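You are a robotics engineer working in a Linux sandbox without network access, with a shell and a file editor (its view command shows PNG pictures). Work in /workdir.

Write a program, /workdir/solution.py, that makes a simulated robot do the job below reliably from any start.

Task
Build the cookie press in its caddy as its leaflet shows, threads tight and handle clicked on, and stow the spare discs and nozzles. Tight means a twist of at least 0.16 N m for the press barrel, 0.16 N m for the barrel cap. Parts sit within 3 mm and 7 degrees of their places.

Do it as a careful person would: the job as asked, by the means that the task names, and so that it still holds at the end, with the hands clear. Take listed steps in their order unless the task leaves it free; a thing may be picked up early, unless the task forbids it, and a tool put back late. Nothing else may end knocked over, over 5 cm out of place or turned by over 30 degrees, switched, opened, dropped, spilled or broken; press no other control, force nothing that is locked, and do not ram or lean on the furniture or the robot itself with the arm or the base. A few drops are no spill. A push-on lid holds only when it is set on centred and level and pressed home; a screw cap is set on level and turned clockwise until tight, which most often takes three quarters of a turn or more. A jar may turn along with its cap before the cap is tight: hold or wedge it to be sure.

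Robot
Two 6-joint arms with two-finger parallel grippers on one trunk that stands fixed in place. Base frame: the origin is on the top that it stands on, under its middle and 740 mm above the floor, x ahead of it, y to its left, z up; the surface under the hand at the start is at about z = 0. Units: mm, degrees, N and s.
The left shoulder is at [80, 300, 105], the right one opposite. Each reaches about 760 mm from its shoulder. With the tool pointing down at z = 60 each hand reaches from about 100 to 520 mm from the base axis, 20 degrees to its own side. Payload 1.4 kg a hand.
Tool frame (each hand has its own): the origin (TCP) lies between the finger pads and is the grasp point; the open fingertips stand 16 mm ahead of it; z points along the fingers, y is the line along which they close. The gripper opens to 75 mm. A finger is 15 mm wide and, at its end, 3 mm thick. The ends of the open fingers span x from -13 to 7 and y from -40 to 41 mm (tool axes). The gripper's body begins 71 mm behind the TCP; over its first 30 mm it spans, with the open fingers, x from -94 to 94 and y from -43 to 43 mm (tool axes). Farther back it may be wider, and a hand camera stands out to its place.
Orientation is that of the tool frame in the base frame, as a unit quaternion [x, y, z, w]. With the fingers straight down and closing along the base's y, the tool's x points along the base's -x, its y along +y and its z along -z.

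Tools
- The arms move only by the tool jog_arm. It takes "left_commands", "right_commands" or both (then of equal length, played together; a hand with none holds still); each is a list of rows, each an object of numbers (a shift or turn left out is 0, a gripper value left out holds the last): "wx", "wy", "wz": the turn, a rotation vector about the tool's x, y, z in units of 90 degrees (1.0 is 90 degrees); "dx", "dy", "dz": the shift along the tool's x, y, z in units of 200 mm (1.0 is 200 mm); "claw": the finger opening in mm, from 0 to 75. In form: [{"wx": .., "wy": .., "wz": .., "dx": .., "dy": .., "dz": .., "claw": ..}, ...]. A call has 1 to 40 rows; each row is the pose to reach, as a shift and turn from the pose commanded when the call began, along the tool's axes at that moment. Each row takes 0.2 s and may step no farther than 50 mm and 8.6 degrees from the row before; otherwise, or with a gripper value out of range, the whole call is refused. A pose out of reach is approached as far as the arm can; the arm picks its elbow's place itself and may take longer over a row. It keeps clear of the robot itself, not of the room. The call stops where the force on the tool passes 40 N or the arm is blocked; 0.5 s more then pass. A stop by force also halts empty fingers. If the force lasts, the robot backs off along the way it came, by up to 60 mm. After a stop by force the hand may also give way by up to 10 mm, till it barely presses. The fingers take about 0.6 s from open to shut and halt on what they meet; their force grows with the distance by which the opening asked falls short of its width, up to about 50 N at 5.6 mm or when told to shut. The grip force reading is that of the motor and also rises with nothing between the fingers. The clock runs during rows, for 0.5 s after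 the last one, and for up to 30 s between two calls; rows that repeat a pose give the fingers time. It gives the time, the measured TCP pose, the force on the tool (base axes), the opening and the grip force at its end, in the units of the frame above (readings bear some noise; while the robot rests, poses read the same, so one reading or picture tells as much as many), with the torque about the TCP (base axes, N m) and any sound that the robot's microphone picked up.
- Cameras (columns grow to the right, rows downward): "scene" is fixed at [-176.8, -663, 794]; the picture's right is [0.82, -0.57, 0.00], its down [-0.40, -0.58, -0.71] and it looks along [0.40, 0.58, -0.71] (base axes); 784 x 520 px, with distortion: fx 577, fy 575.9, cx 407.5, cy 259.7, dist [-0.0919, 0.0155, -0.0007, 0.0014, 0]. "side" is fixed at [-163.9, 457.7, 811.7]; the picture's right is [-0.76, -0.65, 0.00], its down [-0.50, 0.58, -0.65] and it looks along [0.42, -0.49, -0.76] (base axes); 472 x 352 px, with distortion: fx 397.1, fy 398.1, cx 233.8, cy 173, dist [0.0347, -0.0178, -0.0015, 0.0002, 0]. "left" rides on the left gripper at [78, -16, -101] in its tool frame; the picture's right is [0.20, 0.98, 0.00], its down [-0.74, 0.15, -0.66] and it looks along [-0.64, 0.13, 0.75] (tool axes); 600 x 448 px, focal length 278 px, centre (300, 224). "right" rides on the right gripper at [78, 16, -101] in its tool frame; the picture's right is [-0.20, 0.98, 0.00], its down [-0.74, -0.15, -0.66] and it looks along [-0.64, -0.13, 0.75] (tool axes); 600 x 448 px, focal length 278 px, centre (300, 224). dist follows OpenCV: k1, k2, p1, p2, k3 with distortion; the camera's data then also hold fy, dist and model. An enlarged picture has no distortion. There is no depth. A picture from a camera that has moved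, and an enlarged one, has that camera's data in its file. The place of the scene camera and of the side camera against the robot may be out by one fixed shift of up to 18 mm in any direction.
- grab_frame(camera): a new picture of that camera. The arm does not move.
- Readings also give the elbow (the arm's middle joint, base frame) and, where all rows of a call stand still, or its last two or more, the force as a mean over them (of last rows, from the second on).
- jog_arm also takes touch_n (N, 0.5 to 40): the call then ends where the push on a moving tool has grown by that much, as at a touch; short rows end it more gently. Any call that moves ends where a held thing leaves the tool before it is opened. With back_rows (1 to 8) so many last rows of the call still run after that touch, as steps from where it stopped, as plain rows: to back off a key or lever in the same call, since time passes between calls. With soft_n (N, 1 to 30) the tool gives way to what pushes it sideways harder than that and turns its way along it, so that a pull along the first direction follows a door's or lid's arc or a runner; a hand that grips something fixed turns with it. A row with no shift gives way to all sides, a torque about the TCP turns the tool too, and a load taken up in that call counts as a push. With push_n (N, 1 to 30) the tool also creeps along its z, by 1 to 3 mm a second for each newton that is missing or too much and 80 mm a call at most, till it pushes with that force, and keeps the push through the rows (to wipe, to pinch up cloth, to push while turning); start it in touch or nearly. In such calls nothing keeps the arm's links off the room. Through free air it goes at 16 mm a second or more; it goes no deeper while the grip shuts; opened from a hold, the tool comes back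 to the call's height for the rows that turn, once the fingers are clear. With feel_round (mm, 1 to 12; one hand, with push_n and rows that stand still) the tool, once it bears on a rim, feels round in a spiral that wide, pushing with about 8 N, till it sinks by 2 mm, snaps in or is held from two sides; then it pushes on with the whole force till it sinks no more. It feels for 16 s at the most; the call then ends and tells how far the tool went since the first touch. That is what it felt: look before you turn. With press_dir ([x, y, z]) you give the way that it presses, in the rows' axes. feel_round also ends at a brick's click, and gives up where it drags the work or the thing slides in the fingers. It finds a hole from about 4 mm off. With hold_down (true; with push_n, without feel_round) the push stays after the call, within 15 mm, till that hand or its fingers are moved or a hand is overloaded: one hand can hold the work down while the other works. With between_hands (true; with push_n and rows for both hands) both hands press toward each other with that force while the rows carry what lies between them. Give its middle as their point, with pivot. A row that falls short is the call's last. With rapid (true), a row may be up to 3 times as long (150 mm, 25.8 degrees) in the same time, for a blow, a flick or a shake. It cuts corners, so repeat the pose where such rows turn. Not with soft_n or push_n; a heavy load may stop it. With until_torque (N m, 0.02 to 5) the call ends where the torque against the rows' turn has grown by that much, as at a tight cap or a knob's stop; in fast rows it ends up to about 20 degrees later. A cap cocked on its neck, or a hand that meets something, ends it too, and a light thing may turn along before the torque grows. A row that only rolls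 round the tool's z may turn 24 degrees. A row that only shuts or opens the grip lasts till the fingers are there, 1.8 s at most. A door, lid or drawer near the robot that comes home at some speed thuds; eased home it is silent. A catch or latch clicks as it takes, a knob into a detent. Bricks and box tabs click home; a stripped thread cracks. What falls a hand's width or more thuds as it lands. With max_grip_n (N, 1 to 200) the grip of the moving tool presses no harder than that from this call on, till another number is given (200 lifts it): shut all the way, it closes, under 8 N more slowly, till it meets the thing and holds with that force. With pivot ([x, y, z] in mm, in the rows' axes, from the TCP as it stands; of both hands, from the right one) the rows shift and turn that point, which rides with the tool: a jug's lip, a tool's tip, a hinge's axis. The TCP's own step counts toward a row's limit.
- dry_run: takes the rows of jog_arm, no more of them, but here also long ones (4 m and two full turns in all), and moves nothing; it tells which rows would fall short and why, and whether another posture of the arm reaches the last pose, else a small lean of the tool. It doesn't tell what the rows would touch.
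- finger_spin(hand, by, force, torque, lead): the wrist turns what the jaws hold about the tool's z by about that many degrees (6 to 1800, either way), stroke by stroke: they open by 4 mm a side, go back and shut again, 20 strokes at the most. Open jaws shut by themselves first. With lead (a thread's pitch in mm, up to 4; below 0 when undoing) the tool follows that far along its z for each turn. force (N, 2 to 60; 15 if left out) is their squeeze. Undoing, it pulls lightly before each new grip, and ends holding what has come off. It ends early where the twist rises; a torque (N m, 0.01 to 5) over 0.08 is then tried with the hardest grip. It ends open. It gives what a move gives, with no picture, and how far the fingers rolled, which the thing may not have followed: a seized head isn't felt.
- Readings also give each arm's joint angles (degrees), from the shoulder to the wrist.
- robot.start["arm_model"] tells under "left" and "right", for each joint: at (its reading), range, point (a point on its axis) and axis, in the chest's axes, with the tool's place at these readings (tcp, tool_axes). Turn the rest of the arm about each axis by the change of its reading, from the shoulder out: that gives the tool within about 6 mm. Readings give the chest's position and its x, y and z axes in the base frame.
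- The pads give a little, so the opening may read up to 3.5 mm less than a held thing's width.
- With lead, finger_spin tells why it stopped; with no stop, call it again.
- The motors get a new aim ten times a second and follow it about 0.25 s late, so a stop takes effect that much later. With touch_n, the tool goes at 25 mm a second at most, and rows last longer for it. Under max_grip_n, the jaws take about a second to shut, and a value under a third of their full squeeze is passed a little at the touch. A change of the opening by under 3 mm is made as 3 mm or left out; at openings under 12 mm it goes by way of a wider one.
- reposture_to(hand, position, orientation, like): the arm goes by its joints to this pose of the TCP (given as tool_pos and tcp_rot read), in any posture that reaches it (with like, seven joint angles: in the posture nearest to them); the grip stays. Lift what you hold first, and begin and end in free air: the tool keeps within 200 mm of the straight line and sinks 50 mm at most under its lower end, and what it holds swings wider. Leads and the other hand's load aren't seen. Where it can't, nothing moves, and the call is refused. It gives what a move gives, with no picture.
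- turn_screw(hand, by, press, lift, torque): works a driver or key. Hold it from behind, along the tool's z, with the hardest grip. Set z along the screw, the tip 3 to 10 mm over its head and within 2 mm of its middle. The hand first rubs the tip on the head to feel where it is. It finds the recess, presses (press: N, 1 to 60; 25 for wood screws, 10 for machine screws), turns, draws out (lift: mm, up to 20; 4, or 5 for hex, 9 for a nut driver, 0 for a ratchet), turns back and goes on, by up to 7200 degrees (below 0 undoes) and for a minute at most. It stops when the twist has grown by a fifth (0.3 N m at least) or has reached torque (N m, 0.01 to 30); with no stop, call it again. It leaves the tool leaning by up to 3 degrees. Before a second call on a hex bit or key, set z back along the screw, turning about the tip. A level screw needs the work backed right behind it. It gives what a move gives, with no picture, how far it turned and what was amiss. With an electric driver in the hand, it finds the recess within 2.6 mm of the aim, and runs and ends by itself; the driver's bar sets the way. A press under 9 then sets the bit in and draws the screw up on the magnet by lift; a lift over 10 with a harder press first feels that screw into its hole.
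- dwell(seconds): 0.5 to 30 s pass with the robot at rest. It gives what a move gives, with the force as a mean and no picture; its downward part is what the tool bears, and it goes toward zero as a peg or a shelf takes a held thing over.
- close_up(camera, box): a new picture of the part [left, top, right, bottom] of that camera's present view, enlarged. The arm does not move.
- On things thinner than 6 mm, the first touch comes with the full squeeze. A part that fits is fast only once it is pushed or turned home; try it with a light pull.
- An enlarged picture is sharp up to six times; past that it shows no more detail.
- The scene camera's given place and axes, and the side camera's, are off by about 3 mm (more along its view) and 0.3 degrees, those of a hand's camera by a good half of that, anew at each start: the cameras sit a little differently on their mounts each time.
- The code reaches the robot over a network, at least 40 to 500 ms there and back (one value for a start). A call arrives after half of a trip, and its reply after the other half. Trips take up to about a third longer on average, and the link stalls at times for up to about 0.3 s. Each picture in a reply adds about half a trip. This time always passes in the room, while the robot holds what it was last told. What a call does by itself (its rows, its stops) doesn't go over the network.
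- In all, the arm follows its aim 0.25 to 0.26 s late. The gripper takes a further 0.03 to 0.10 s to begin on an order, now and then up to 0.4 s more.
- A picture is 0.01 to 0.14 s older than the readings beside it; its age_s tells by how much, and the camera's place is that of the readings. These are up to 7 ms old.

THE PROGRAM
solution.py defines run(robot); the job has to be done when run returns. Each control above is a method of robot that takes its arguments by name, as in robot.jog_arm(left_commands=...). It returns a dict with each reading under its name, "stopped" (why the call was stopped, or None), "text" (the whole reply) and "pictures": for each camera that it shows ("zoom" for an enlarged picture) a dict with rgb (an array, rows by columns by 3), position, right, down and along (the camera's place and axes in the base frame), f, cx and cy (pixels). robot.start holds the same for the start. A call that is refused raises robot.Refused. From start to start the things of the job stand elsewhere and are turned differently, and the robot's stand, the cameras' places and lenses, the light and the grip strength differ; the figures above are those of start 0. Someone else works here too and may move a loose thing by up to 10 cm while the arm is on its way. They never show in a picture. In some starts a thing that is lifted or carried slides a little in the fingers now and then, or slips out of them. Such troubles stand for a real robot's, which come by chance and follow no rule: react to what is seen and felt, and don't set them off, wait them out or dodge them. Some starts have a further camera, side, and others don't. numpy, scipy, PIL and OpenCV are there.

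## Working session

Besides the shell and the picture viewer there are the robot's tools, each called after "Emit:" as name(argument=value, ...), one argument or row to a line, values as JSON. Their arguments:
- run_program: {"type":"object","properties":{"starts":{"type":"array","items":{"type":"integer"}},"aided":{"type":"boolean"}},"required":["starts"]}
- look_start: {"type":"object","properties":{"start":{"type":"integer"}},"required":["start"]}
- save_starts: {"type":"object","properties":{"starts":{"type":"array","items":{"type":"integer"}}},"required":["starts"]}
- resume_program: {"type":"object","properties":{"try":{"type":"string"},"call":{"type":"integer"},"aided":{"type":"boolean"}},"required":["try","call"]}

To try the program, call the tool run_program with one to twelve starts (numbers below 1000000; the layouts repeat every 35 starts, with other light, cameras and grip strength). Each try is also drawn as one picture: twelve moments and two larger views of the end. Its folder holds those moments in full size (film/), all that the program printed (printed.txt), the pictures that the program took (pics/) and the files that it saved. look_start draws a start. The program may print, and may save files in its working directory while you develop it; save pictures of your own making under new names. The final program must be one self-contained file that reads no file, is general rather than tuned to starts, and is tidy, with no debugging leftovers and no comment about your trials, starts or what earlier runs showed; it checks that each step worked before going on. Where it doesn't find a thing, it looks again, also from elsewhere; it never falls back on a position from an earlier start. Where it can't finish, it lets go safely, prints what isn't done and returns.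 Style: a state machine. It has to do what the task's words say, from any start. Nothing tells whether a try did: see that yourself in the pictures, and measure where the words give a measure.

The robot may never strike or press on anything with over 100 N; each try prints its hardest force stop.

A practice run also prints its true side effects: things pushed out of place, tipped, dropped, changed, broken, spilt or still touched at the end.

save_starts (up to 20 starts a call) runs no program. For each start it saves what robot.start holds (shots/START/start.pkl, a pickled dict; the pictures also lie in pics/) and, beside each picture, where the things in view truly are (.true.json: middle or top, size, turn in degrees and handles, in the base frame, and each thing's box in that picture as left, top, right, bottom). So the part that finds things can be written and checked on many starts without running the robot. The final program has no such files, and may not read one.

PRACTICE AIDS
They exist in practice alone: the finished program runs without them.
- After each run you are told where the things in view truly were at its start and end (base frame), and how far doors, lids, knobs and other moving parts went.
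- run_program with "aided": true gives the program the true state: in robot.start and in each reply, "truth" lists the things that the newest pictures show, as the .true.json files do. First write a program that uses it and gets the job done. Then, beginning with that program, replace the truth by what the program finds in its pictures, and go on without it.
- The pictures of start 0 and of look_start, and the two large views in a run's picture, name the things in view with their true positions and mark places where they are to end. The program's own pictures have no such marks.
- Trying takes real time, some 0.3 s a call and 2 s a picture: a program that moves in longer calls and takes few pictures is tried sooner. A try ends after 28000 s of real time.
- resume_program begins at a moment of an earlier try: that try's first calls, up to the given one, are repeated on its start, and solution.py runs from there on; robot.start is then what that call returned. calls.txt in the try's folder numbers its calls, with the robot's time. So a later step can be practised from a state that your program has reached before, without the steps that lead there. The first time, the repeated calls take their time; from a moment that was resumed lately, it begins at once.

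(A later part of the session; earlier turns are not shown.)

```bash
cd /workdir; wc -l src/*.py dev/trace.py dev/ck.py; ls runs | tail -8; ls runs/022_start4 | head -30; cat dev/mk.sh
```

```text
   89 src/a_geom.py
  391 src/b_vision.py
  146 src/c_shapes.py
  260 src/d_arm.py
  273 src/e_world.py
  131 src/f_plan.py
  204 src/g_sight.py
  420 src/h_job.py
   64 dev/trace.py
   30 dev/ck.py
 2008 total
020_start19
020_start27
020_start6
020_start8
021_start19
021_start4
022_start19
022_start4
calls.txt
ck_116_choose_green.pkl
ck_143_choose_green.pkl
ck_169_choose_green.pkl
ck_172_choose_blue.pkl
ck_178_choose_blue.pkl
ck_181_choose_blue.pkl
ck_208_choose_blue.pkl
ck_214_choose_blue.pkl
ck_242_choose_blue.pkl
ck_269_choose_yellow.pkl
ck_28_take_stock_green.pkl
ck_295_choose_purple.pkl
ck_322_choose_nozzle.pkl
ck_352_choose_nozzle.pkl
ck_380_choose_nozzle.pkl
ck_409_choose_nozzle.pkl
ck_437_choose_ring.pkl
ck_446_choose_ring.pkl
ck_475_choose_ring.pkl
ck_501_choose_red.pkl
ck_523_choose_barrel.pkl
ck_577_choose_barrel.pkl
ck_607_choose_barrel.pkl
ck_63_choose_green.pkl
ck_642_choose_barrel.pkl
ck_644_choose_barrel.pkl
ck_646_choose_barrel.pkl
ck_648_choose_barrel.pkl
ck_651_choose_barrel.pkl
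#!/bin/bash
# mk.sh [extra dev files] -> solution.py ; always refreshes dev/sol.py (library only)
cd /workdir; cat src/*.py > dev/sol.py
cat dev/sol.py > solution.py; for f in "$@"; do cat dev/$f >> solution.py; done
```

```bash
cd /workdir; cat src/h_job.py
```

```text
# ---------------------------------------------------------------- the job

class Step:
    """A part and its seat in the caddy's frame.

    The part first meets its mate mouth mm above the place where it comes to rest, and the
    finish, if there is one, takes it another sink mm down to the seat.
    """

    def __init__(self, name, seat, mouth, leans, finish=None, sink=0.0):
        self.name, self.seat, self.mouth, self.leans, self.finish, self.sink = name, seat, mouth, leans, finish, sink
        self.stowing = name == 'nozzle' or name in SLOTS
        self.part, self.setbacks, self.misses = None, 0, 0

    def awkwardness(self, world, arm, thing, tool, grip):
        """What the finish adds to the cost of holding the part at its seat like that."""
        if self.finish == 'screw':
            low, high = swing_range(world, arm, thing, tool, (tool @ invert(grip.pose))[:3, 3], loose_opening(grip))
            return 1500 / (high - low) if high - low >= 35 else np.inf
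        if self.finish == 'press':
            return 3 * max(16 + arm.solve(tool)[3] - JOINT_HIGH[3], 0)
        return 0.0


def leaflet_steps():
    return [
        *(Step(paint, shift(*at, 34) @ turn(X, 90), 14, (90, 90)) for paint, at in SLOTS.items()),
        *(Step('nozzle', shift(*at, DECK), 14, (-30, 50)) for at in PEGS),
        Step('ring', shift(z=DECK), 9, (-30, 50)),
        Step('red', shift(z=41), 3, (-30, 40), 'drop'),
        Step('barrel', shift(z=33), 4, (-15, 30), 'screw', 5.5),
        Step('plunger', shift(z=43), 115, (0, 60)),
        Step('cap', shift(z=146), 51, (0, 50), 'screw', 6.0),
        Step('handle', shift(z=191.3), 11, (0, 50), 'press', 1.2),
    ]


class Job:
    """The state machine: each state is a method that returns the next state, or None at the end."""

    SETBACKS_PER_STEP = 8
    MOST_STATES = 900
    TIGHT_TORQUE = 0.35

    def __init__(self, robot):
        self.robot = robot
        self.arms = [Arm(robot, 'left', 1), Arm(robot, 'right', -1)]
        names = ['caddy', 'drainer', 'cap', 'ring', 'handle', 'barrel', 'plunger', *['nozzle'] * 4, *DRAINER_PLACES]
        self.world = World(self.arms, [Thing(name) for name in names])
        self.caddy, drainer = self.world.things[:2]
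        for paint, place in DRAINER_PLACES.items():
            self.world.named(paint)[0].put(place, drainer)
        self.survey, self.calibration = Survey(self.world), Calibration(self.arms, self.caddy)
        self.steps = leaflet_steps()
        self.step, self.arm = self.steps[0], self.arms[0]
        self.thing = self.plan = self.place = self.site = self.tool = None
        self.resume = self.wake

    def run(self, state):
        for _ in range(self.MOST_STATES):
            trace('state', self, state)
            try:
                state = state()
            except (Setback, self.robot.Refused) as trouble:
                print(f'Setback: {trouble}')
                self.step.setbacks += 1
                state = self.recover if self.step.setbacks < 2 * self.SETBACKS_PER_STEP else None
            if state is None:
                break

    # ---- getting to know the table

    def wake(self):
        for arm in self.arms:
            arm.get_in_step()
            lifted = np.r_[arm.aim[0], max(arm.aim[1] - 32, REST[1]), arm.aim[2:]]
            arm.follow([lifted, np.r_[arm.aim[0], REST[1:]], REST])
        self.resume = self.find_caddy
        return self.find_caddy

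    def find_caddy(self):
        ahead = self.survey.nearness([[290, y] for y in range(-300, 1, 50)], 300)
        self.survey.search([self.caddy], ahead, 8, UNCALIBRATED)
        self.survey.views = []
        if not self.caddy.known:
            raise Setback('the caddy is not to be seen')
        self.calibration.forget_caddy()
        return self.calibrate

    def calibrate(self):
        """Learns each arm's errors by looking at the caddy from several postures."""
        caddy = self.caddy
        for arm in sorted(self.arms, key=lambda arm: -arm.side * caddy.middle[Y]):
            good = 0
            for _ in range(8):
                deck = carry(caddy.pose, grid(np.linspace(-140, 140, 6), [-45, 45], [DECK]))
                if good == 5 or not self.survey.lookouts[arm].face(deck):
                    break
                reach, turns = (50, range(-8, 9, 2)) if good < 2 else (15, (0,))
                view = arm.look(box_corners(caddy.shape, caddy.pose, reach))
                fit = relocate(caddy.shape, caddy.pose, view, [arm.fingers()], reach, turns, UNCALIBRATED)
                trace('calibrate', caddy, view, caddy.shape, fit)
                good += fit.match > 0.5 and self.calibration.update(arm, view, fit)
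            if good < 2 and arm.side * caddy.middle[Y] > -200:
                caddy.put(None)
                raise Setback('the caddy is not where it was seen')
        self.resume = self.take_stock
        return self.take_stock

    def take_stock(self):
        things = self.world.things
        around = np.exp(-((Survey.PLACES[:, Y] - self.caddy.middle[Y]) / 560) ** 4)
        self.survey.search([thing for thing in things if thing.local is None], around, 14)
        self.survey.chart([thing.middle for thing in things if thing.known], 5)
        self.resume = self.choose
        return self.choose

    def seek(self):
        """Looks for what is missing, first where it was last seen."""
        missing = [thing for thing in self.world.things if thing.local is None]
        last = [thing.last_seen for thing in missing if thing.last_seen is not None]
        needed = [self.caddy] + [thing.root for thing in self.world.named(self.step.name)]
        if last:
            self.survey.search(missing, self.survey.nearness(last, 130), 4)
        if not all(thing.known for thing in needed):
            self.survey.search(missing, self.survey.nearness([thing.middle for thing in self.world.things
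                                                              if thing.known] + last, 300), 8)
        self.survey.chart()
        if not all(thing.known for thing in needed):
            self.step.setbacks += 2
        return self.choose

    # ---- taking a part

    def choose(self):
        """Picks the next step of the leaflet and plans the next move of its part."""
        if self.arm.load:
            return self.replan if self.caddy.known or self.step.setbacks >= self.SETBACKS_PER_STEP else self.seek
        left = [step for step in self.steps if not step.part
                and not (step.stowing and step.setbacks >= self.SETBACKS_PER_STEP)]
        if not left or left[0].setbacks >= self.SETBACKS_PER_STEP:
            return self.park
        self.step = step = left[0]
        placed = [other.part for other in self.steps]
        things = [thing for thing in self.world.named(step.name) if thing not in placed and thing.known]
        if not things or not self.caddy.known:
            return self.seek
        goal = self.caddy.pose @ step.seat
        for self.thing in sorted(things, key=lambda thing: length(thing.middle - goal[:3, 3])):
            self.plan = plan_transfer(self.world, self.thing, step, goal)
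            if self.plan:
                self.arm = self.plan.arm
                return self.approach
        self.survey.chart([self.thing.middle, goal[:3, 3]], 3)
        raise Setback(f'there is no way to take the {step.name} part to its place')

    def refit(self, base, view, without=()):
        """Where a tray and its load are in this view; it is given up for lost if it is not there."""
        shape = self.world.whole(base, without)
        fit = relocate(shape, base.pose, view, self.world.scene(self.arm, [base]), 14, (-3, 0, 3), (4, 4, 2, 0.6, 0.6, 1.5))
        trace('refit', base, view, shape, fit)
        if fit.match < 0.45:
            base.lose()
            raise Setback(f'the {base.name} is not where it was')
        base.put(levelled(fit.pose, base.pose))
        return fit.pose

    def approach(self):
        arm, thing, grip, source = self.arm, self.thing, self.plan.grip, self.plan.source
        self.world.travel(arm, arm.solve(raised(source.place @ grip.pose, source.rise)), wide_opening(grip))
        view = arm.look(box_corners(thing.shape, source.place, 40 if thing.base else 22), 4)
        before, guess, reach = thing.pose, source.place, 20
        if thing.base:
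            guess, reach = invert(thing.base.pose) @ guess, 5
            guess = self.refit(thing.base, view) @ guess
        fit = relocate(thing.shape, guess, view, self.world.scene(arm, [thing]), reach, (-6, 0, 6) if thing.name in ('ring', 'barrel') else (0,))
        trace('approach', thing, view, thing.shape, fit)
        if fit.match < 0.5:
            thing.lose()
            raise Setback(f'the {thing.name} part is not where it was')
        moved = twist_between(source.place, fit.pose)
        if length(moved[:3]) > 9 or length(moved[3:]) > 9:
            if not thing.base:
                thing.put(levelled(fit.pose @ invert(source.place) @ before, before))
            return self.choose
        self.place = fit.pose
        return self.grasp

    def holding(self):
        width = self.plan.grip.width
        return max(width - 5, 0.8) < self.arm.opening < width + 2.5

    def grasp(self):
        arm, thing, grip, rise = self.arm, self.thing, self.plan.grip, self.plan.source.rise
        self.tool = self.place @ grip.pose
        arm.settle(raised(self.tool, 0.8 * rise), within=1.5)
        arm.settle(raised(self.tool, 14))
        arm.settle(self.tool, 7)
        if length(twist_between(self.tool, arm.tool())[:3]) > 3.5:
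            raise Setback(f'the fingers did not get round the {thing.name} part')
        arm.set_jaws(0, 6)
        trace('grasp', self)
        if not self.holding():
            arm.set_jaws(wide_opening(grip))
            raise Setback(f'the {thing.name} part was not gripped')
        planned = invert(grip.pose)
        thing.put(nudge(planned, twist_between(planned, invert(arm.tool()) @ self.place) * [1, 0, 1, 0, 1, 0]), arm)
        arm.load = thing
        arm.glide(raised(self.tool, rise), 15)
        return self.bring

    # ---- bringing it to its place

    def replan(self):
        """Plans anew for the grip that the hand now has."""
        thing, step = self.thing, self.step
        if step.setbacks >= self.SETBACKS_PER_STEP:
            return self.abandon
        held = self.plan.grip._replace(pose=invert(thing.local))
        plan = plan_transfer(self.world, thing, step, self.caddy.pose @ step.seat, held)
        if plan is None:
            return self.abandon
        self.plan = plan
        return self.bring

    def abandon(self):
        """Chooses any free place on the table for the part in the hand."""
        thing = self.thing
        held = self.plan.grip._replace(pose=invert(thing.local))
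        for pose in stops_for(self.world, thing, thing.pose):
            for stance in stances(self.world, self.arm, thing, pose, {0: held}, loose_opening, 40).values():
                self.plan = self.plan._replace(grip=held, target=stance, final=False)
                return self.bring
        raise Setback(f'there is no place to put the {thing.name} part down')

    def see_grip(self, view, scene):
        """Measures how the part sits between the fingers."""
        thing, tool = self.thing, self.arm.tool()
        fit = align(thing.shape, thing.pose, [view], scene, thing.pose, (2.5, 0.7, 2.5, 0.7, 2.5, 0.7), tool[:3, :3])
        trace('in hand', thing, view, thing.shape, fit, scene=scene)
        if fit.match < 0.62:
            pads = tool @ shift(z=PAD)
            starts = [slide(thing.shape, pads @ turn(Y, angle) @ invert(pads) @ thing.pose, view, scene, 14)[0]
                      for angle in range(-30, 31, 5)]
            start = max(starts, key=lambda found: found[0])[1]
            prior = start.copy()
            prior[:3, 3] -= tool[:3, Y] * ((start[:3, 3] - thing.pose[:3, 3]) @ tool[:3, Y])
            slid = align(thing.shape, start, [view], scene, prior, (8, 0.7, 8, 0.7, 8, 0.7), tool[:3, :3])
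            trace('slid', thing, view, thing.shape, slid, scene=scene)
            fit = slid if slid.match > fit.match + 0.12 else fit
        if fit.match > 0.35:
            thing.put(invert(tool) @ fit.pose, self.arm)

    def bring(self):
        arm, thing, plan = self.arm, self.thing, self.plan
        self.place = plan.target.place
        seat = invert(self.caddy.pose) @ self.place if plan.final else None
        self.world.travel(arm, arm.solve(raised(self.place @ plan.grip.pose, plan.target.rise)))
        if not self.holding():
            raise Setback(f'the {thing.name} part has left the hand')
        corners = box_corners(thing.shape, thing.pose, 12)
        view = arm.look(np.vstack([corners, self.around_seat()]) if plan.final else corners)
        if plan.final:
            self.site = self.refit(self.caddy, view)
        self.see_grip(view, self.world.scene(arm, [thing]))
        slid = twist_between(plan.grip.pose, invert(thing.local))
        if length(slid[:3]) > 5 or length(slid[3:]) > 5:
            return self.replan
        if plan.final:
            self.place = seat
            return self.insert
        return self.set_down

    def around_seat(self):
        """Points round the part's seat, down to the deck, for a camera to take in."""
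        seat = self.step.seat[:3, 3]
        return carry(self.caddy.pose, grid(seat[X] + np.array([-55, 55]), seat[Y] + np.array([-55, 55]),
                                           [DECK, min(seat[Z] + self.step.mouth, 158)]))

    def set_down(self):
        arm, thing = self.arm, self.thing
        self.tool = self.place @ invert(thing.local)
        arm.settle(raised(self.tool, 12))
        arm.glide(raised(self.tool, -4), 5)
        self.let_go(self.place, None)
        return self.choose

    def height(self):
        return self.arm.tool()[Z, 3] - self.tool[Z, 3]

    def let_go(self, local, base):
        arm = self.arm
        arm.glide(raised(self.tool, max(self.height(), 0) - 1.5))
        arm.set_jaws(loose_opening(self.plan.grip))
        arm.load = None
        self.thing.put(local, base)
        arm.glide(raised(self.tool, self.plan.target.rise), 15)

    def insert(self):
        arm, thing, step = self.arm, self.thing, self.step
        mouth = step.sink + step.mouth
        arm.settle(raised(self.site @ self.place @ invert(thing.local), mouth + 8))
        self.site = self.refit(self.caddy, arm.look(self.around_seat()))
        aside = 1.3 * np.sqrt(max(step.misses - 1, 0)) * turn(Z, 137.5 * step.misses)[:3, X]
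        self.tool = shift(*aside) @ self.site @ self.place @ invert(thing.local)
        arm.settle(raised(self.tool, mouth + 3), 5)
        if step.finish == 'drop':
            arm.glide(raised(self.tool, -1), 4)
            trace('down', self, -1)
            return self.release
        stages = [(mouth - 9, mouth - 3.5, 5)] if step.mouth > 8 else []
        stages += [(step.sink + 6, step.sink + 14, 10)] if step.mouth > 30 else []
        for aim, limit, pace in stages + [(step.sink - 5, step.sink + 4, 5)]:
            arm.glide(raised(self.tool, aim), pace)
            trace('down', self, aim)
            if self.height() > limit:
                step.misses += 1
                arm.glide(raised(self.tool, self.plan.target.rise), 10)
                raise Setback(f'the {thing.name} part did not go in')
        return {'screw': self.screw, 'press': self.press}.get(step.finish, self.release)

    def screw(self):
        """Turns the part clockwise, stroke by stroke, until a fresh stroke meets the torque at once."""
        arm, step, grip, seated = self.arm, self.step, self.plan.grip, self.tool
        centre = self.site[:3, 3]
        low, high = swing_range(self.world, arm, self.thing, seated, centre, loose_opening(grip))
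        at, turned, resisted = 0.0, 0.0, False
        for _ in range(40):
            level = step.sink * max(1 - turned / 630, 0)
            angles = np.linspace(at, low, 2 + int((at - low) / (2 if resisted else 4)))
            ran = arm.send(arm.within_limits(arm.solve(swung(raised(seated, level - 7), centre, angles))),
                           until_torque=self.TIGHT_TORQUE)
            reached = twist_between(seated, arm.tool())[5]
            trace('stroke', self, at, reached, turned)
            if not ran and 'torque' not in str(arm.reading['stopped']):
                raise Setback(f'the {step.name} could not be turned')
            tight, resisted = resisted and not ran and at - reached < 12, not ran
            turned += at - reached
            if not arm.in_step:
                arm.get_in_step()
            arm.goal = arm.aim
            self.tool = swung(seated, centre, reached)
            if tight:
                return self.release
            if turned > 1500:
                break
            arm.glide(raised(self.tool, level))
            arm.set_jaws(loose_opening(grip))
            back = np.r_[np.arange(reached, high, 6), high]
            arm.send(arm.solve(swung(raised(seated, level), centre, np.r_[back, high])))
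            arm.goal, at = arm.aim, high
            arm.set_jaws(0, 6)
            if not self.holding():
                raise Setback(f'the {step.name} was not gripped again')
        raise Setback(f'the {step.name} does not get tight')

    def press(self):
        """Pushes the handle down, harder and harder, until it clicks."""
        arm = self.arm
        touching = arm.solve(raised(self.tool, self.height() - 1))
        for force in range(6, 28, 3):
            ran = arm.send([arm.within_limits(touching + arm.lead_for([0, 0, -force]))] * 4)
            trace('down', self, force)
            if 'snap' in str(arm.reading.get('heard')):
                arm.send([touching] * 2)
                arm.goal = arm.aim
                return self.release
            if not ran:
                break
        arm.get_in_step()
        arm.glide(raised(self.tool, self.plan.target.rise), 10)
        raise Setback('the handle did not click')

    def release(self):
        self.let_go(self.step.seat, self.caddy)
        return self.check

    def check(self):
        """Looks whether the part sits where it should."""
        arm, thing, step = self.arm, self.thing, self.step
        view = arm.look(np.vstack([self.around_seat(), box_corners(thing.shape, thing.pose, 5)]))
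        seat = self.refit(self.caddy, view, [thing]) @ step.seat
        fit = align(thing.shape, seat, [view], self.world.scene(arm, [thing]), seat, (3, 3, 4, 4, 4, 4))
        trace('check', thing, view, thing.shape, fit, seat=seat)
        step.part = thing
        return self.choose

    # ---- trouble and the end

    def recover(self):
        """Gets the hand clear after a setback and notes whether it still holds its part."""
        for arm in self.arms:
            if not arm.in_step:
                arm.get_in_step()
        arm = self.arm
        if arm.load and not self.holding():
            arm.load.lose()
            arm.load = None
        tool = arm.tool()
        for rise in (50, 30, 15):
            if tool[Z, 3] < 200 and joint_room(arm.solve(raised(tool, rise))) > 1:
                arm.goal = arm.aim
                arm.glide(raised(tool, rise))
                break
        return self.resume

    def park(self):
        for arm in self.arms:
            self.world.travel(arm, REST)
        return None

    def report(self):
        undone = [step.name for step in self.steps if not step.part]
        print('Not done: ' + ', '.join(undone) if undone else 'The press is built and the spare parts are stowed.')


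def run(robot):
    job = Job(robot)
    job.run(job.wake)
    job.report()
```

```bash
cd /workdir; cat src/a_geom.py src/d_arm.py
```

```text
"""Builds the cookie press in its caddy and stows the spare discs and nozzles.

Lengths are in mm, angles in degrees and poses are 4 x 4 matrices in the base frame.
Things are found by fitting their edges in the pictures; the job itself is the state
machine in class Job at the end of this file.
"""
from collections import namedtuple

import cv2
import numpy as np
from scipy import ndimage
from scipy.sparse.csgraph import dijkstra
from scipy.spatial import ConvexHull
from scipy.spatial.transform import Rotation

# ---------------------------------------------------------------- poses

X, Y, Z = 0, 1, 2


def shift(x=0.0, y=0.0, z=0.0):
    offset = np.stack(np.broadcast_arrays(x, y, z), -1)
    pose = np.tile(np.eye(4), offset.shape[:-1] + (1, 1))
    pose[..., :3, 3] = offset
    return pose


def turn(axis, angle):
    angle = np.radians(angle)
    a, b = (axis + 1) % 3, (axis + 2) % 3
    pose = np.tile(np.eye(4), np.shape(angle) + (1, 1))
    pose[..., a, a] = pose[..., b, b] = np.cos(angle)
    pose[..., b, a], pose[..., a, b] = np.sin(angle), -np.sin(angle)
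    return pose


def frame(axes, origin):
    pose = np.eye(4)
    left, _, right = np.linalg.svd(axes)
    pose[:3, :3], pose[:3, 3] = left @ right, origin
    return pose


def invert(pose):
    return np.linalg.inv(pose)


def carry(pose, points):
    """The points of a frame, told in the frame that the pose is given in."""
    return np.asarray(points, float) @ np.swapaxes(pose[..., :3, :3], -1, -2) + pose[..., None, :3, 3]


def nudge(pose, twist):
    """Shifts the pose by twist[:3] and turns it about its origin by twist[3:]."""
    moved = pose.copy()
    moved[:3, :3] = Rotation.from_rotvec(np.radians(twist[3:])).as_matrix() @ pose[:3, :3]
    moved[:3, 3] += twist[:3]
    return moved


def twist_between(start, end):
    spin = Rotation.from_matrix(end[:3, :3] @ start[:3, :3].T).as_rotvec()
    return np.r_[end[:3, 3] - start[:3, 3], np.degrees(spin)]


def length(vector):
    return np.linalg.norm(vector, axis=-1)


def unit(vector):
    return vector / np.maximum(length(vector), 1e-9)[..., None]


def angle_between(a, b):
    return np.degrees(np.arccos(np.clip((unit(a) * unit(b)).sum(-1), -1, 1)))


def heading(vector):
    return np.degrees(np.arctan2(vector[..., 1], vector[..., 0]))


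def wrap(angle, period=360.0):
    return (angle + period / 2) % period - period / 2


def grid(*axes):
    return np.stack(np.meshgrid(*axes, indexing='ij'), -1).reshape(-1, len(axes))


# ---------------------------------------------------------------- an arm and its model

UPPER_ARM, FOREARM, FOREARM_BEND, WRIST = 264.0, 252.24, 13.76, 74.0
FLANGE = shift(44, 0, 166)
JOINT_LOW = np.array([-148, -88, 2, -88, 2, -118.0])
JOINT_HIGH = np.array([173, 118, 175, 88, 178, 118.0])
JOINT_STIFFNESS = np.array([80, 80, 80, 10, 10, 10.0])
REST = np.array([0, -30, 85, 80, 90, 0.0])
LINK_MASSES = ((1, 1.24, (0, 0, 132)), (2, 0.85, (-30, 0, 122)), (3, 0.46, (0, 0, 37)), (4, 0.35, (0, 0, 5)),
               (5, 0.7, (-39, 0, -96)))

# What the readings don't know: joint offsets, joint give under weight (degrees per N m),
# and a twist each at the arm's foot and at its tool.
ERROR_GUESS = np.r_[np.zeros(6), 0, 0.05, 0.05, 0.5, 1.4, 0, 0, 0, 0, 0, -1.43, 0, np.zeros(6)]
ERROR_SPREAD = np.r_[1.5, 1.5, 1.5, 3, 3, 3, 1e-3, 0.03, 0.05, 0.25, 0.6, 1e-3,
                     3, 3, 1.5, 0.3, 0.3, 1e-3, 2, 2, 3, 0.3, 0.3, 1e-3]


def chain(side, angles):
    """The frames of the six links, the last being the tool's."""
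    q = np.moveaxis(np.asarray(angles, float), -1, 0)
    links = [shift(60, side * 300, 104.8) @ turn(Z, -side * q[0]) @ shift(20)]
    links.append(links[-1] @ turn(Y, q[1]))
    links.append(links[-1] @ shift(z=UPPER_ARM) @ turn(Y, q[2]))
    links.append(links[-1] @ shift(*turn(Y, -FOREARM_BEND)[:3, 2] * FOREARM) @ turn(Y, q[3]))
    links.append(links[-1] @ shift(z=WRIST) @ turn(X, -side * (q[4] - 90)))
    links.append(links[-1] @ turn(Z, -side * q[5]) @ FLANGE)
    return np.stack(links, -3)


def unchain(side, tool):
    """The joint angles for poses of the tool; NaN where a pose is out of reach."""
    wrist = (tool @ invert(FLANGE))[..., :3, 3] - [60, side * 300, 104.8]
    swing = heading(wrist)
    local = turn(Z, -swing) @ tool
    pitch = wrap(np.degrees(np.arctan2(local[..., 0, 2], local[..., 2, 2])) - 120) + 120
    lean = -np.degrees(np.arcsin(np.clip(local[..., 1, 2], -1, 1)))
    roll = heading((turn(X, -lean) @ turn(Y, -pitch) @ local)[..., 0])
    out = length(wrist[..., :2]) - 20 - WRIST * np.sin(np.radians(pitch))
    up = wrist[..., 2] - WRIST * np.cos(np.radians(pitch))
    cosine = (out ** 2 + up ** 2 - UPPER_ARM ** 2 - FOREARM ** 2) / (2 * UPPER_ARM * FOREARM)
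    bend = np.arccos(np.where(np.abs(cosine) <= 1, cosine, np.nan))
    shoulder = np.degrees(np.arctan2(out, up) - np.arctan2(FOREARM * np.sin(bend), UPPER_ARM + FOREARM * cosine))
    elbow = np.degrees(bend) + FOREARM_BEND
    return np.stack([-side * swing, shoulder, elbow, pitch - shoulder - elbow, 90 - side * lean, -side * roll], -1)


def joint_axes(side, links):
    """A point on each joint's axis and the axis itself."""
    points = links[..., :3, 3][..., [0, 1, 2, 3, 4, 4], :]
    points[..., 0, :] = 60, side * 300, 0
    axes = [-side * links[..., 0, :3, 2], *(links[..., i, :3, 1] for i in (1, 2, 3)),
            -side * links[..., 4, :3, 0], -side * links[..., 5, :3, 2]]
    return points, np.stack(axes, -2)


def weight_torques(side, angles):
    links = chain(side, angles)
    points, axes = joint_axes(side, links)
    torques = np.zeros(np.shape(angles))
    for link, mass, centre in LINK_MASSES:
        lever = carry(links[..., link, :, :], [centre]) - points
        torques += (np.cross(lever, [0, 0, -9.81e-3 * mass]) * axes).sum(-1) * (np.arange(6) <= link)
    return torques


def joint_room(angles):
    """Degrees to the nearest joint limit; negative for angles that can't be had."""
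    return np.nan_to_num(np.minimum(angles - JOINT_LOW, JOINT_HIGH - angles).min(-1), nan=-99)


def sphere_table(side):
    """Rows of (link, x, y, z, radius, margin, jaw); jaw tells which way a sphere goes as the fingers open."""
    rows = [(0, -20, 0, z, 48, 10, 0) for z in (-85, -45)] + [(0, -5, 0, 0, 52, 10, 0)]
    rows += [(1, 0, 0, z, 36, 15, 0) for z in range(50, 240, 36)] + [(2, -15, 0, 5, 54, 15, 0)]
    rows += [(2, -60, 0, z, 36, 15, 0) for z in range(25, 246, 44)]
    rows += [(3, 0, 0, 10, 42, 12, 0), (3, -45, 0, 50, 44, 12, 0), (4, 0, 0, 5, 40, 12, 0)]
    rows += [(5, -44, 0, z, 36, 10, 0) for z in (-140, -110)]
    rows += [(5, x, y, -80, 20, 6, 0) for x in (-76, -44, -12) for y in (-28, 0, 28)]
    rows += [(5, x, -0.2 * side * x, 0.3 * x - 140, 12, 8, 0) for x in (0, 20, 40, 60)]
    rows += [(5, 82, -16 * side, -107, 23, 8, 0)]
    for z, back, radius, count, margin in ((14.5, -6.5, 1.5, 3, 0.5), (8, -12, 1.8, 4, 1), (0, -18, 2.3, 4, 1.5),
                                           (-10, -26, 3.3, 4, 2), (-21, -37, 5.5, 4, 2), (-34, -49, 8, 4, 3),
                                           (-48, -66, 11, 4, 3), (-61, -92, 13, 4, 4)):
        rows += [(5, x, jaw * radius, z, radius, margin, jaw)
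                 for x in np.linspace(back + radius, 7 - radius, count) for jaw in (1, -1)]
    return np.array(rows, float)


class Setback(Exception):
    """A step did not work out; the job thinks again."""


def read_pose(reading, name):
    return frame(Rotation.from_quat(reading[name + '_tcp_rot']).as_matrix(), reading[name + '_tool_pos'])


def camera_pose(picture):
    return frame(np.array([picture['right'], picture['down'], picture['along']]).T, picture['position'])


def zoom_box(view, points, most=5.0):
    """The part of a view, as close_up takes it, that holds these points."""
    pixels = np.clip(view.project(points), 0, view.size)
    low, high = pixels.min(0), pixels.max(0)
    half = view.size / 2 * np.clip(((high - low) / view.size).max(), 1 / most, 1)
    middle = np.clip((low + high) / 2, half, view.size - half)
    return np.r_[middle - half, middle + half].tolist()


class Arm:
    """One arm. Joint angles are those that it reads; poses are where the tool truly is."""

    def __init__(self, robot, name, side):
        self.robot, self.name, self.side = robot, name, side
        self.errors = ERROR_GUESS.copy()
        self.spheres = sphere_table(side)
        self.load, self.in_step = None, False
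        self.take(robot.start)
        self.goal = self.aim = self.angles
        self.picture = robot.start['pictures'][name]
        self.mount = invert(read_pose(robot.start, name)) @ camera_pose(self.picture)
        fingers = align(fingers_shape(self.opening), np.eye(4), [View(self.picture, self.mount)], [], np.eye(4),
                        (2, 2, 2, 0.15, 0.15, 0.15), widths=(6, 4, 2.5, 1.5, 1))
        self.lens = invert(fingers.pose) @ self.mount if fingers.match > 0.5 else self.mount

    def take(self, reading):
        self.angles = unchain(self.side, read_pose(reading, self.name))
        self.opening = reading[self.name + '_opening']
        self.force = np.array(reading.get(self.name + '_mean force', reading[self.name + '_ft_force']))
        self.torque = np.array(reading[self.name + '_torque'])
        self.reading = reading

    def slack(self, angles, errors):
        return errors[:6] + errors[6:12] * weight_torques(self.side, angles)

    def ends(self, errors):
        foot = shift(60, self.side * 300)
        return nudge(foot, errors[12:18]) @ invert(foot), nudge(np.eye(4), errors[18:])

    def links(self, angles, errors=None):
        errors = self.errors if errors is None else errors
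        foot, tip = self.ends(errors)
        links = foot @ chain(self.side, angles + self.slack(angles, errors))
        links[..., 5, :, :] = links[..., 5, :, :] @ tip
        return links

    def tool(self, angles=None, errors=None):
        return self.links(self.angles if angles is None else angles, errors)[..., 5, :, :]

    def solve(self, tool):
        foot, tip = self.ends(self.errors)
        true = unchain(self.side, invert(foot) @ tool @ invert(tip))
        return true - self.slack(true - self.slack(true, self.errors), self.errors)

    def body(self, links, opening):
        """The middles of the spheres that make up the arm."""
        local = self.spheres[:, 1:4] + self.spheres[:, 6:] * [0, opening / 2, 0]
        return np.concatenate([carry(links[..., i, :, :], local[self.spheres[:, 0] == i]) for i in range(6)], -2)

    def photo(self, points=None, most=5.0):
        """A new picture of the hand's camera, enlarged on the points if there are any, and the camera's pose."""
        if points is None:
            picture = self.robot.grab_frame(camera=self.name)['pictures'][self.name]
        else:
            box = zoom_box(View(self.picture, self.tool() @ self.lens), points, most)
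            picture = self.robot.close_up(camera=self.name, box=box)['pictures']['zoom']
        self.angles = unchain(self.side, camera_pose(picture) @ invert(self.mount))
        return picture, self.tool() @ self.lens

    def look(self, points, most=5.0):
        return View(*self.photo(points, most))

    def fingers(self):
        return fingers_shape(self.opening), self.tool()

    def get_in_step(self):
        """Makes the commanded pose known again, as a stopped call leaves it open."""
        pose = chain(self.side, self.angles)[5]
        try:
            self.take(self.robot.reposture_to(hand=self.name, position=pose[:3, 3].tolist(),
                                              orientation=Rotation.from_matrix(pose[:3, :3]).as_quat().tolist()))
        except self.robot.Refused:
            return
        self.goal = self.aim = unchain(self.side, pose)
        self.in_step = True

    def send(self, path, claw=None, **options):
        """Commands the joint angles row by row; tells whether they all ran."""
        for first in range(0, len(path), 40):
            part = path[first:first + 40]
            steps = invert(chain(self.side, self.aim)[5]) @ chain(self.side, part)[:, 5]
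            rows = [dict(zip(('dx', 'dy', 'dz', 'wx', 'wy', 'wz'),
                             (twist_between(np.eye(4), step) / np.repeat([200, 90], 3)).tolist())) for step in steps]
            if claw is not None:
                rows = [dict(row, claw=float(claw)) for row in rows]
            self.take(self.robot.jog_arm(**{self.name + '_commands': rows}, **options))
            self.aim = part[-1]
            if self.reading['stopped'] or any('out of reach' in key for key in self.reading):
                self.goal = self.aim = self.angles
                self.in_step = False
                return False
        return True

    def paced(self, corners, pace):
        """Rows along straight joint moves through the corners, easing in and out of each."""
        rows = []
        for start, end in zip(corners, corners[1:]):
            tools = chain(self.side, np.linspace(start, end, 13))[:, 5]
            steps = np.abs([twist_between(a, b) for a, b in zip(tools, tools[1:])])
            count = int(np.ceil(12 * 1.3 * max(length(steps[:, :3]).max() / pace, length(steps[:, 3:]).max() / 8)))
            share = np.linspace(0, 1, max(count, 1) + 1)[1:]
            rows += list(start + (end - start) * (share - 0.04 * np.sin(2 * np.pi * share))[:, None])
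        return rows

    def follow(self, corners, claw=None):
        pace = 30 if self.load else 45
        if not self.send(self.paced([self.aim] + list(corners), pace) + [corners[-1]] * 2, claw):
            raise Setback(f'the {self.name} arm was stopped on its way')
        self.goal = self.aim

    def glide(self, tool, pace=12.0, claw=None):
        """Moves the tool straight to a pose, keeping the lead that the command has over the goal."""
        start = self.tool(self.goal)
        twist = twist_between(start, tool)
        count = int(np.ceil(max(length(twist[:3]) / pace, length(twist[3:]) / 5, 1)))
        path = self.solve(np.array([nudge(start, twist * k / count) for k in (*range(1, count + 1), count)]))
        if joint_room(path).min() < 0:
            raise Setback(f'the {self.name} arm cannot reach there')
        if not self.send(self.within_limits(path + self.aim - self.goal), claw):
            raise Setback(f'the {self.name} arm was stopped')
        self.goal = path[-1]

    def within_limits(self, angles):
        return np.clip(angles, JOINT_LOW + 0.1, JOINT_HIGH - 0.1)

    def settle(self, tool, pace=12.0, weights=(1, 1, 0.5, 1.5, 1.5, 1.5), within=0.7):
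        """Glides to a pose in free air, then leads the command until the readings agree with it."""
        self.glide(tool, pace)
        for _ in range(3):
            here = self.tool()
            miss = twist_between(here, tool)
            if length(miss * weights) < within:
                break
            lead = self.solve(nudge(here, 0.9 * miss * np.sign(weights))) - self.angles
            aim = self.goal + np.clip(self.aim + lead - self.goal, -1.5, 1.5)
            if not self.send(self.within_limits([aim, aim])):
                raise Setback(f'the {self.name} arm was stopped')

    def lead_for(self, force):
        """How far the command must lead the soft joints for the tool to push with that force."""
        links = chain(self.side, self.angles)
        points, axes = joint_axes(self.side, links)
        return np.degrees((axes * np.cross((links[5, :3, 3] - points) / 1000, force)).sum(1) / JOINT_STIFFNESS)

    def set_jaws(self, opening, rows=4, **options):
        if not self.send([self.aim] * rows, opening, **options):
            raise Setback(f'the {self.name} hand met something as its fingers moved')
```

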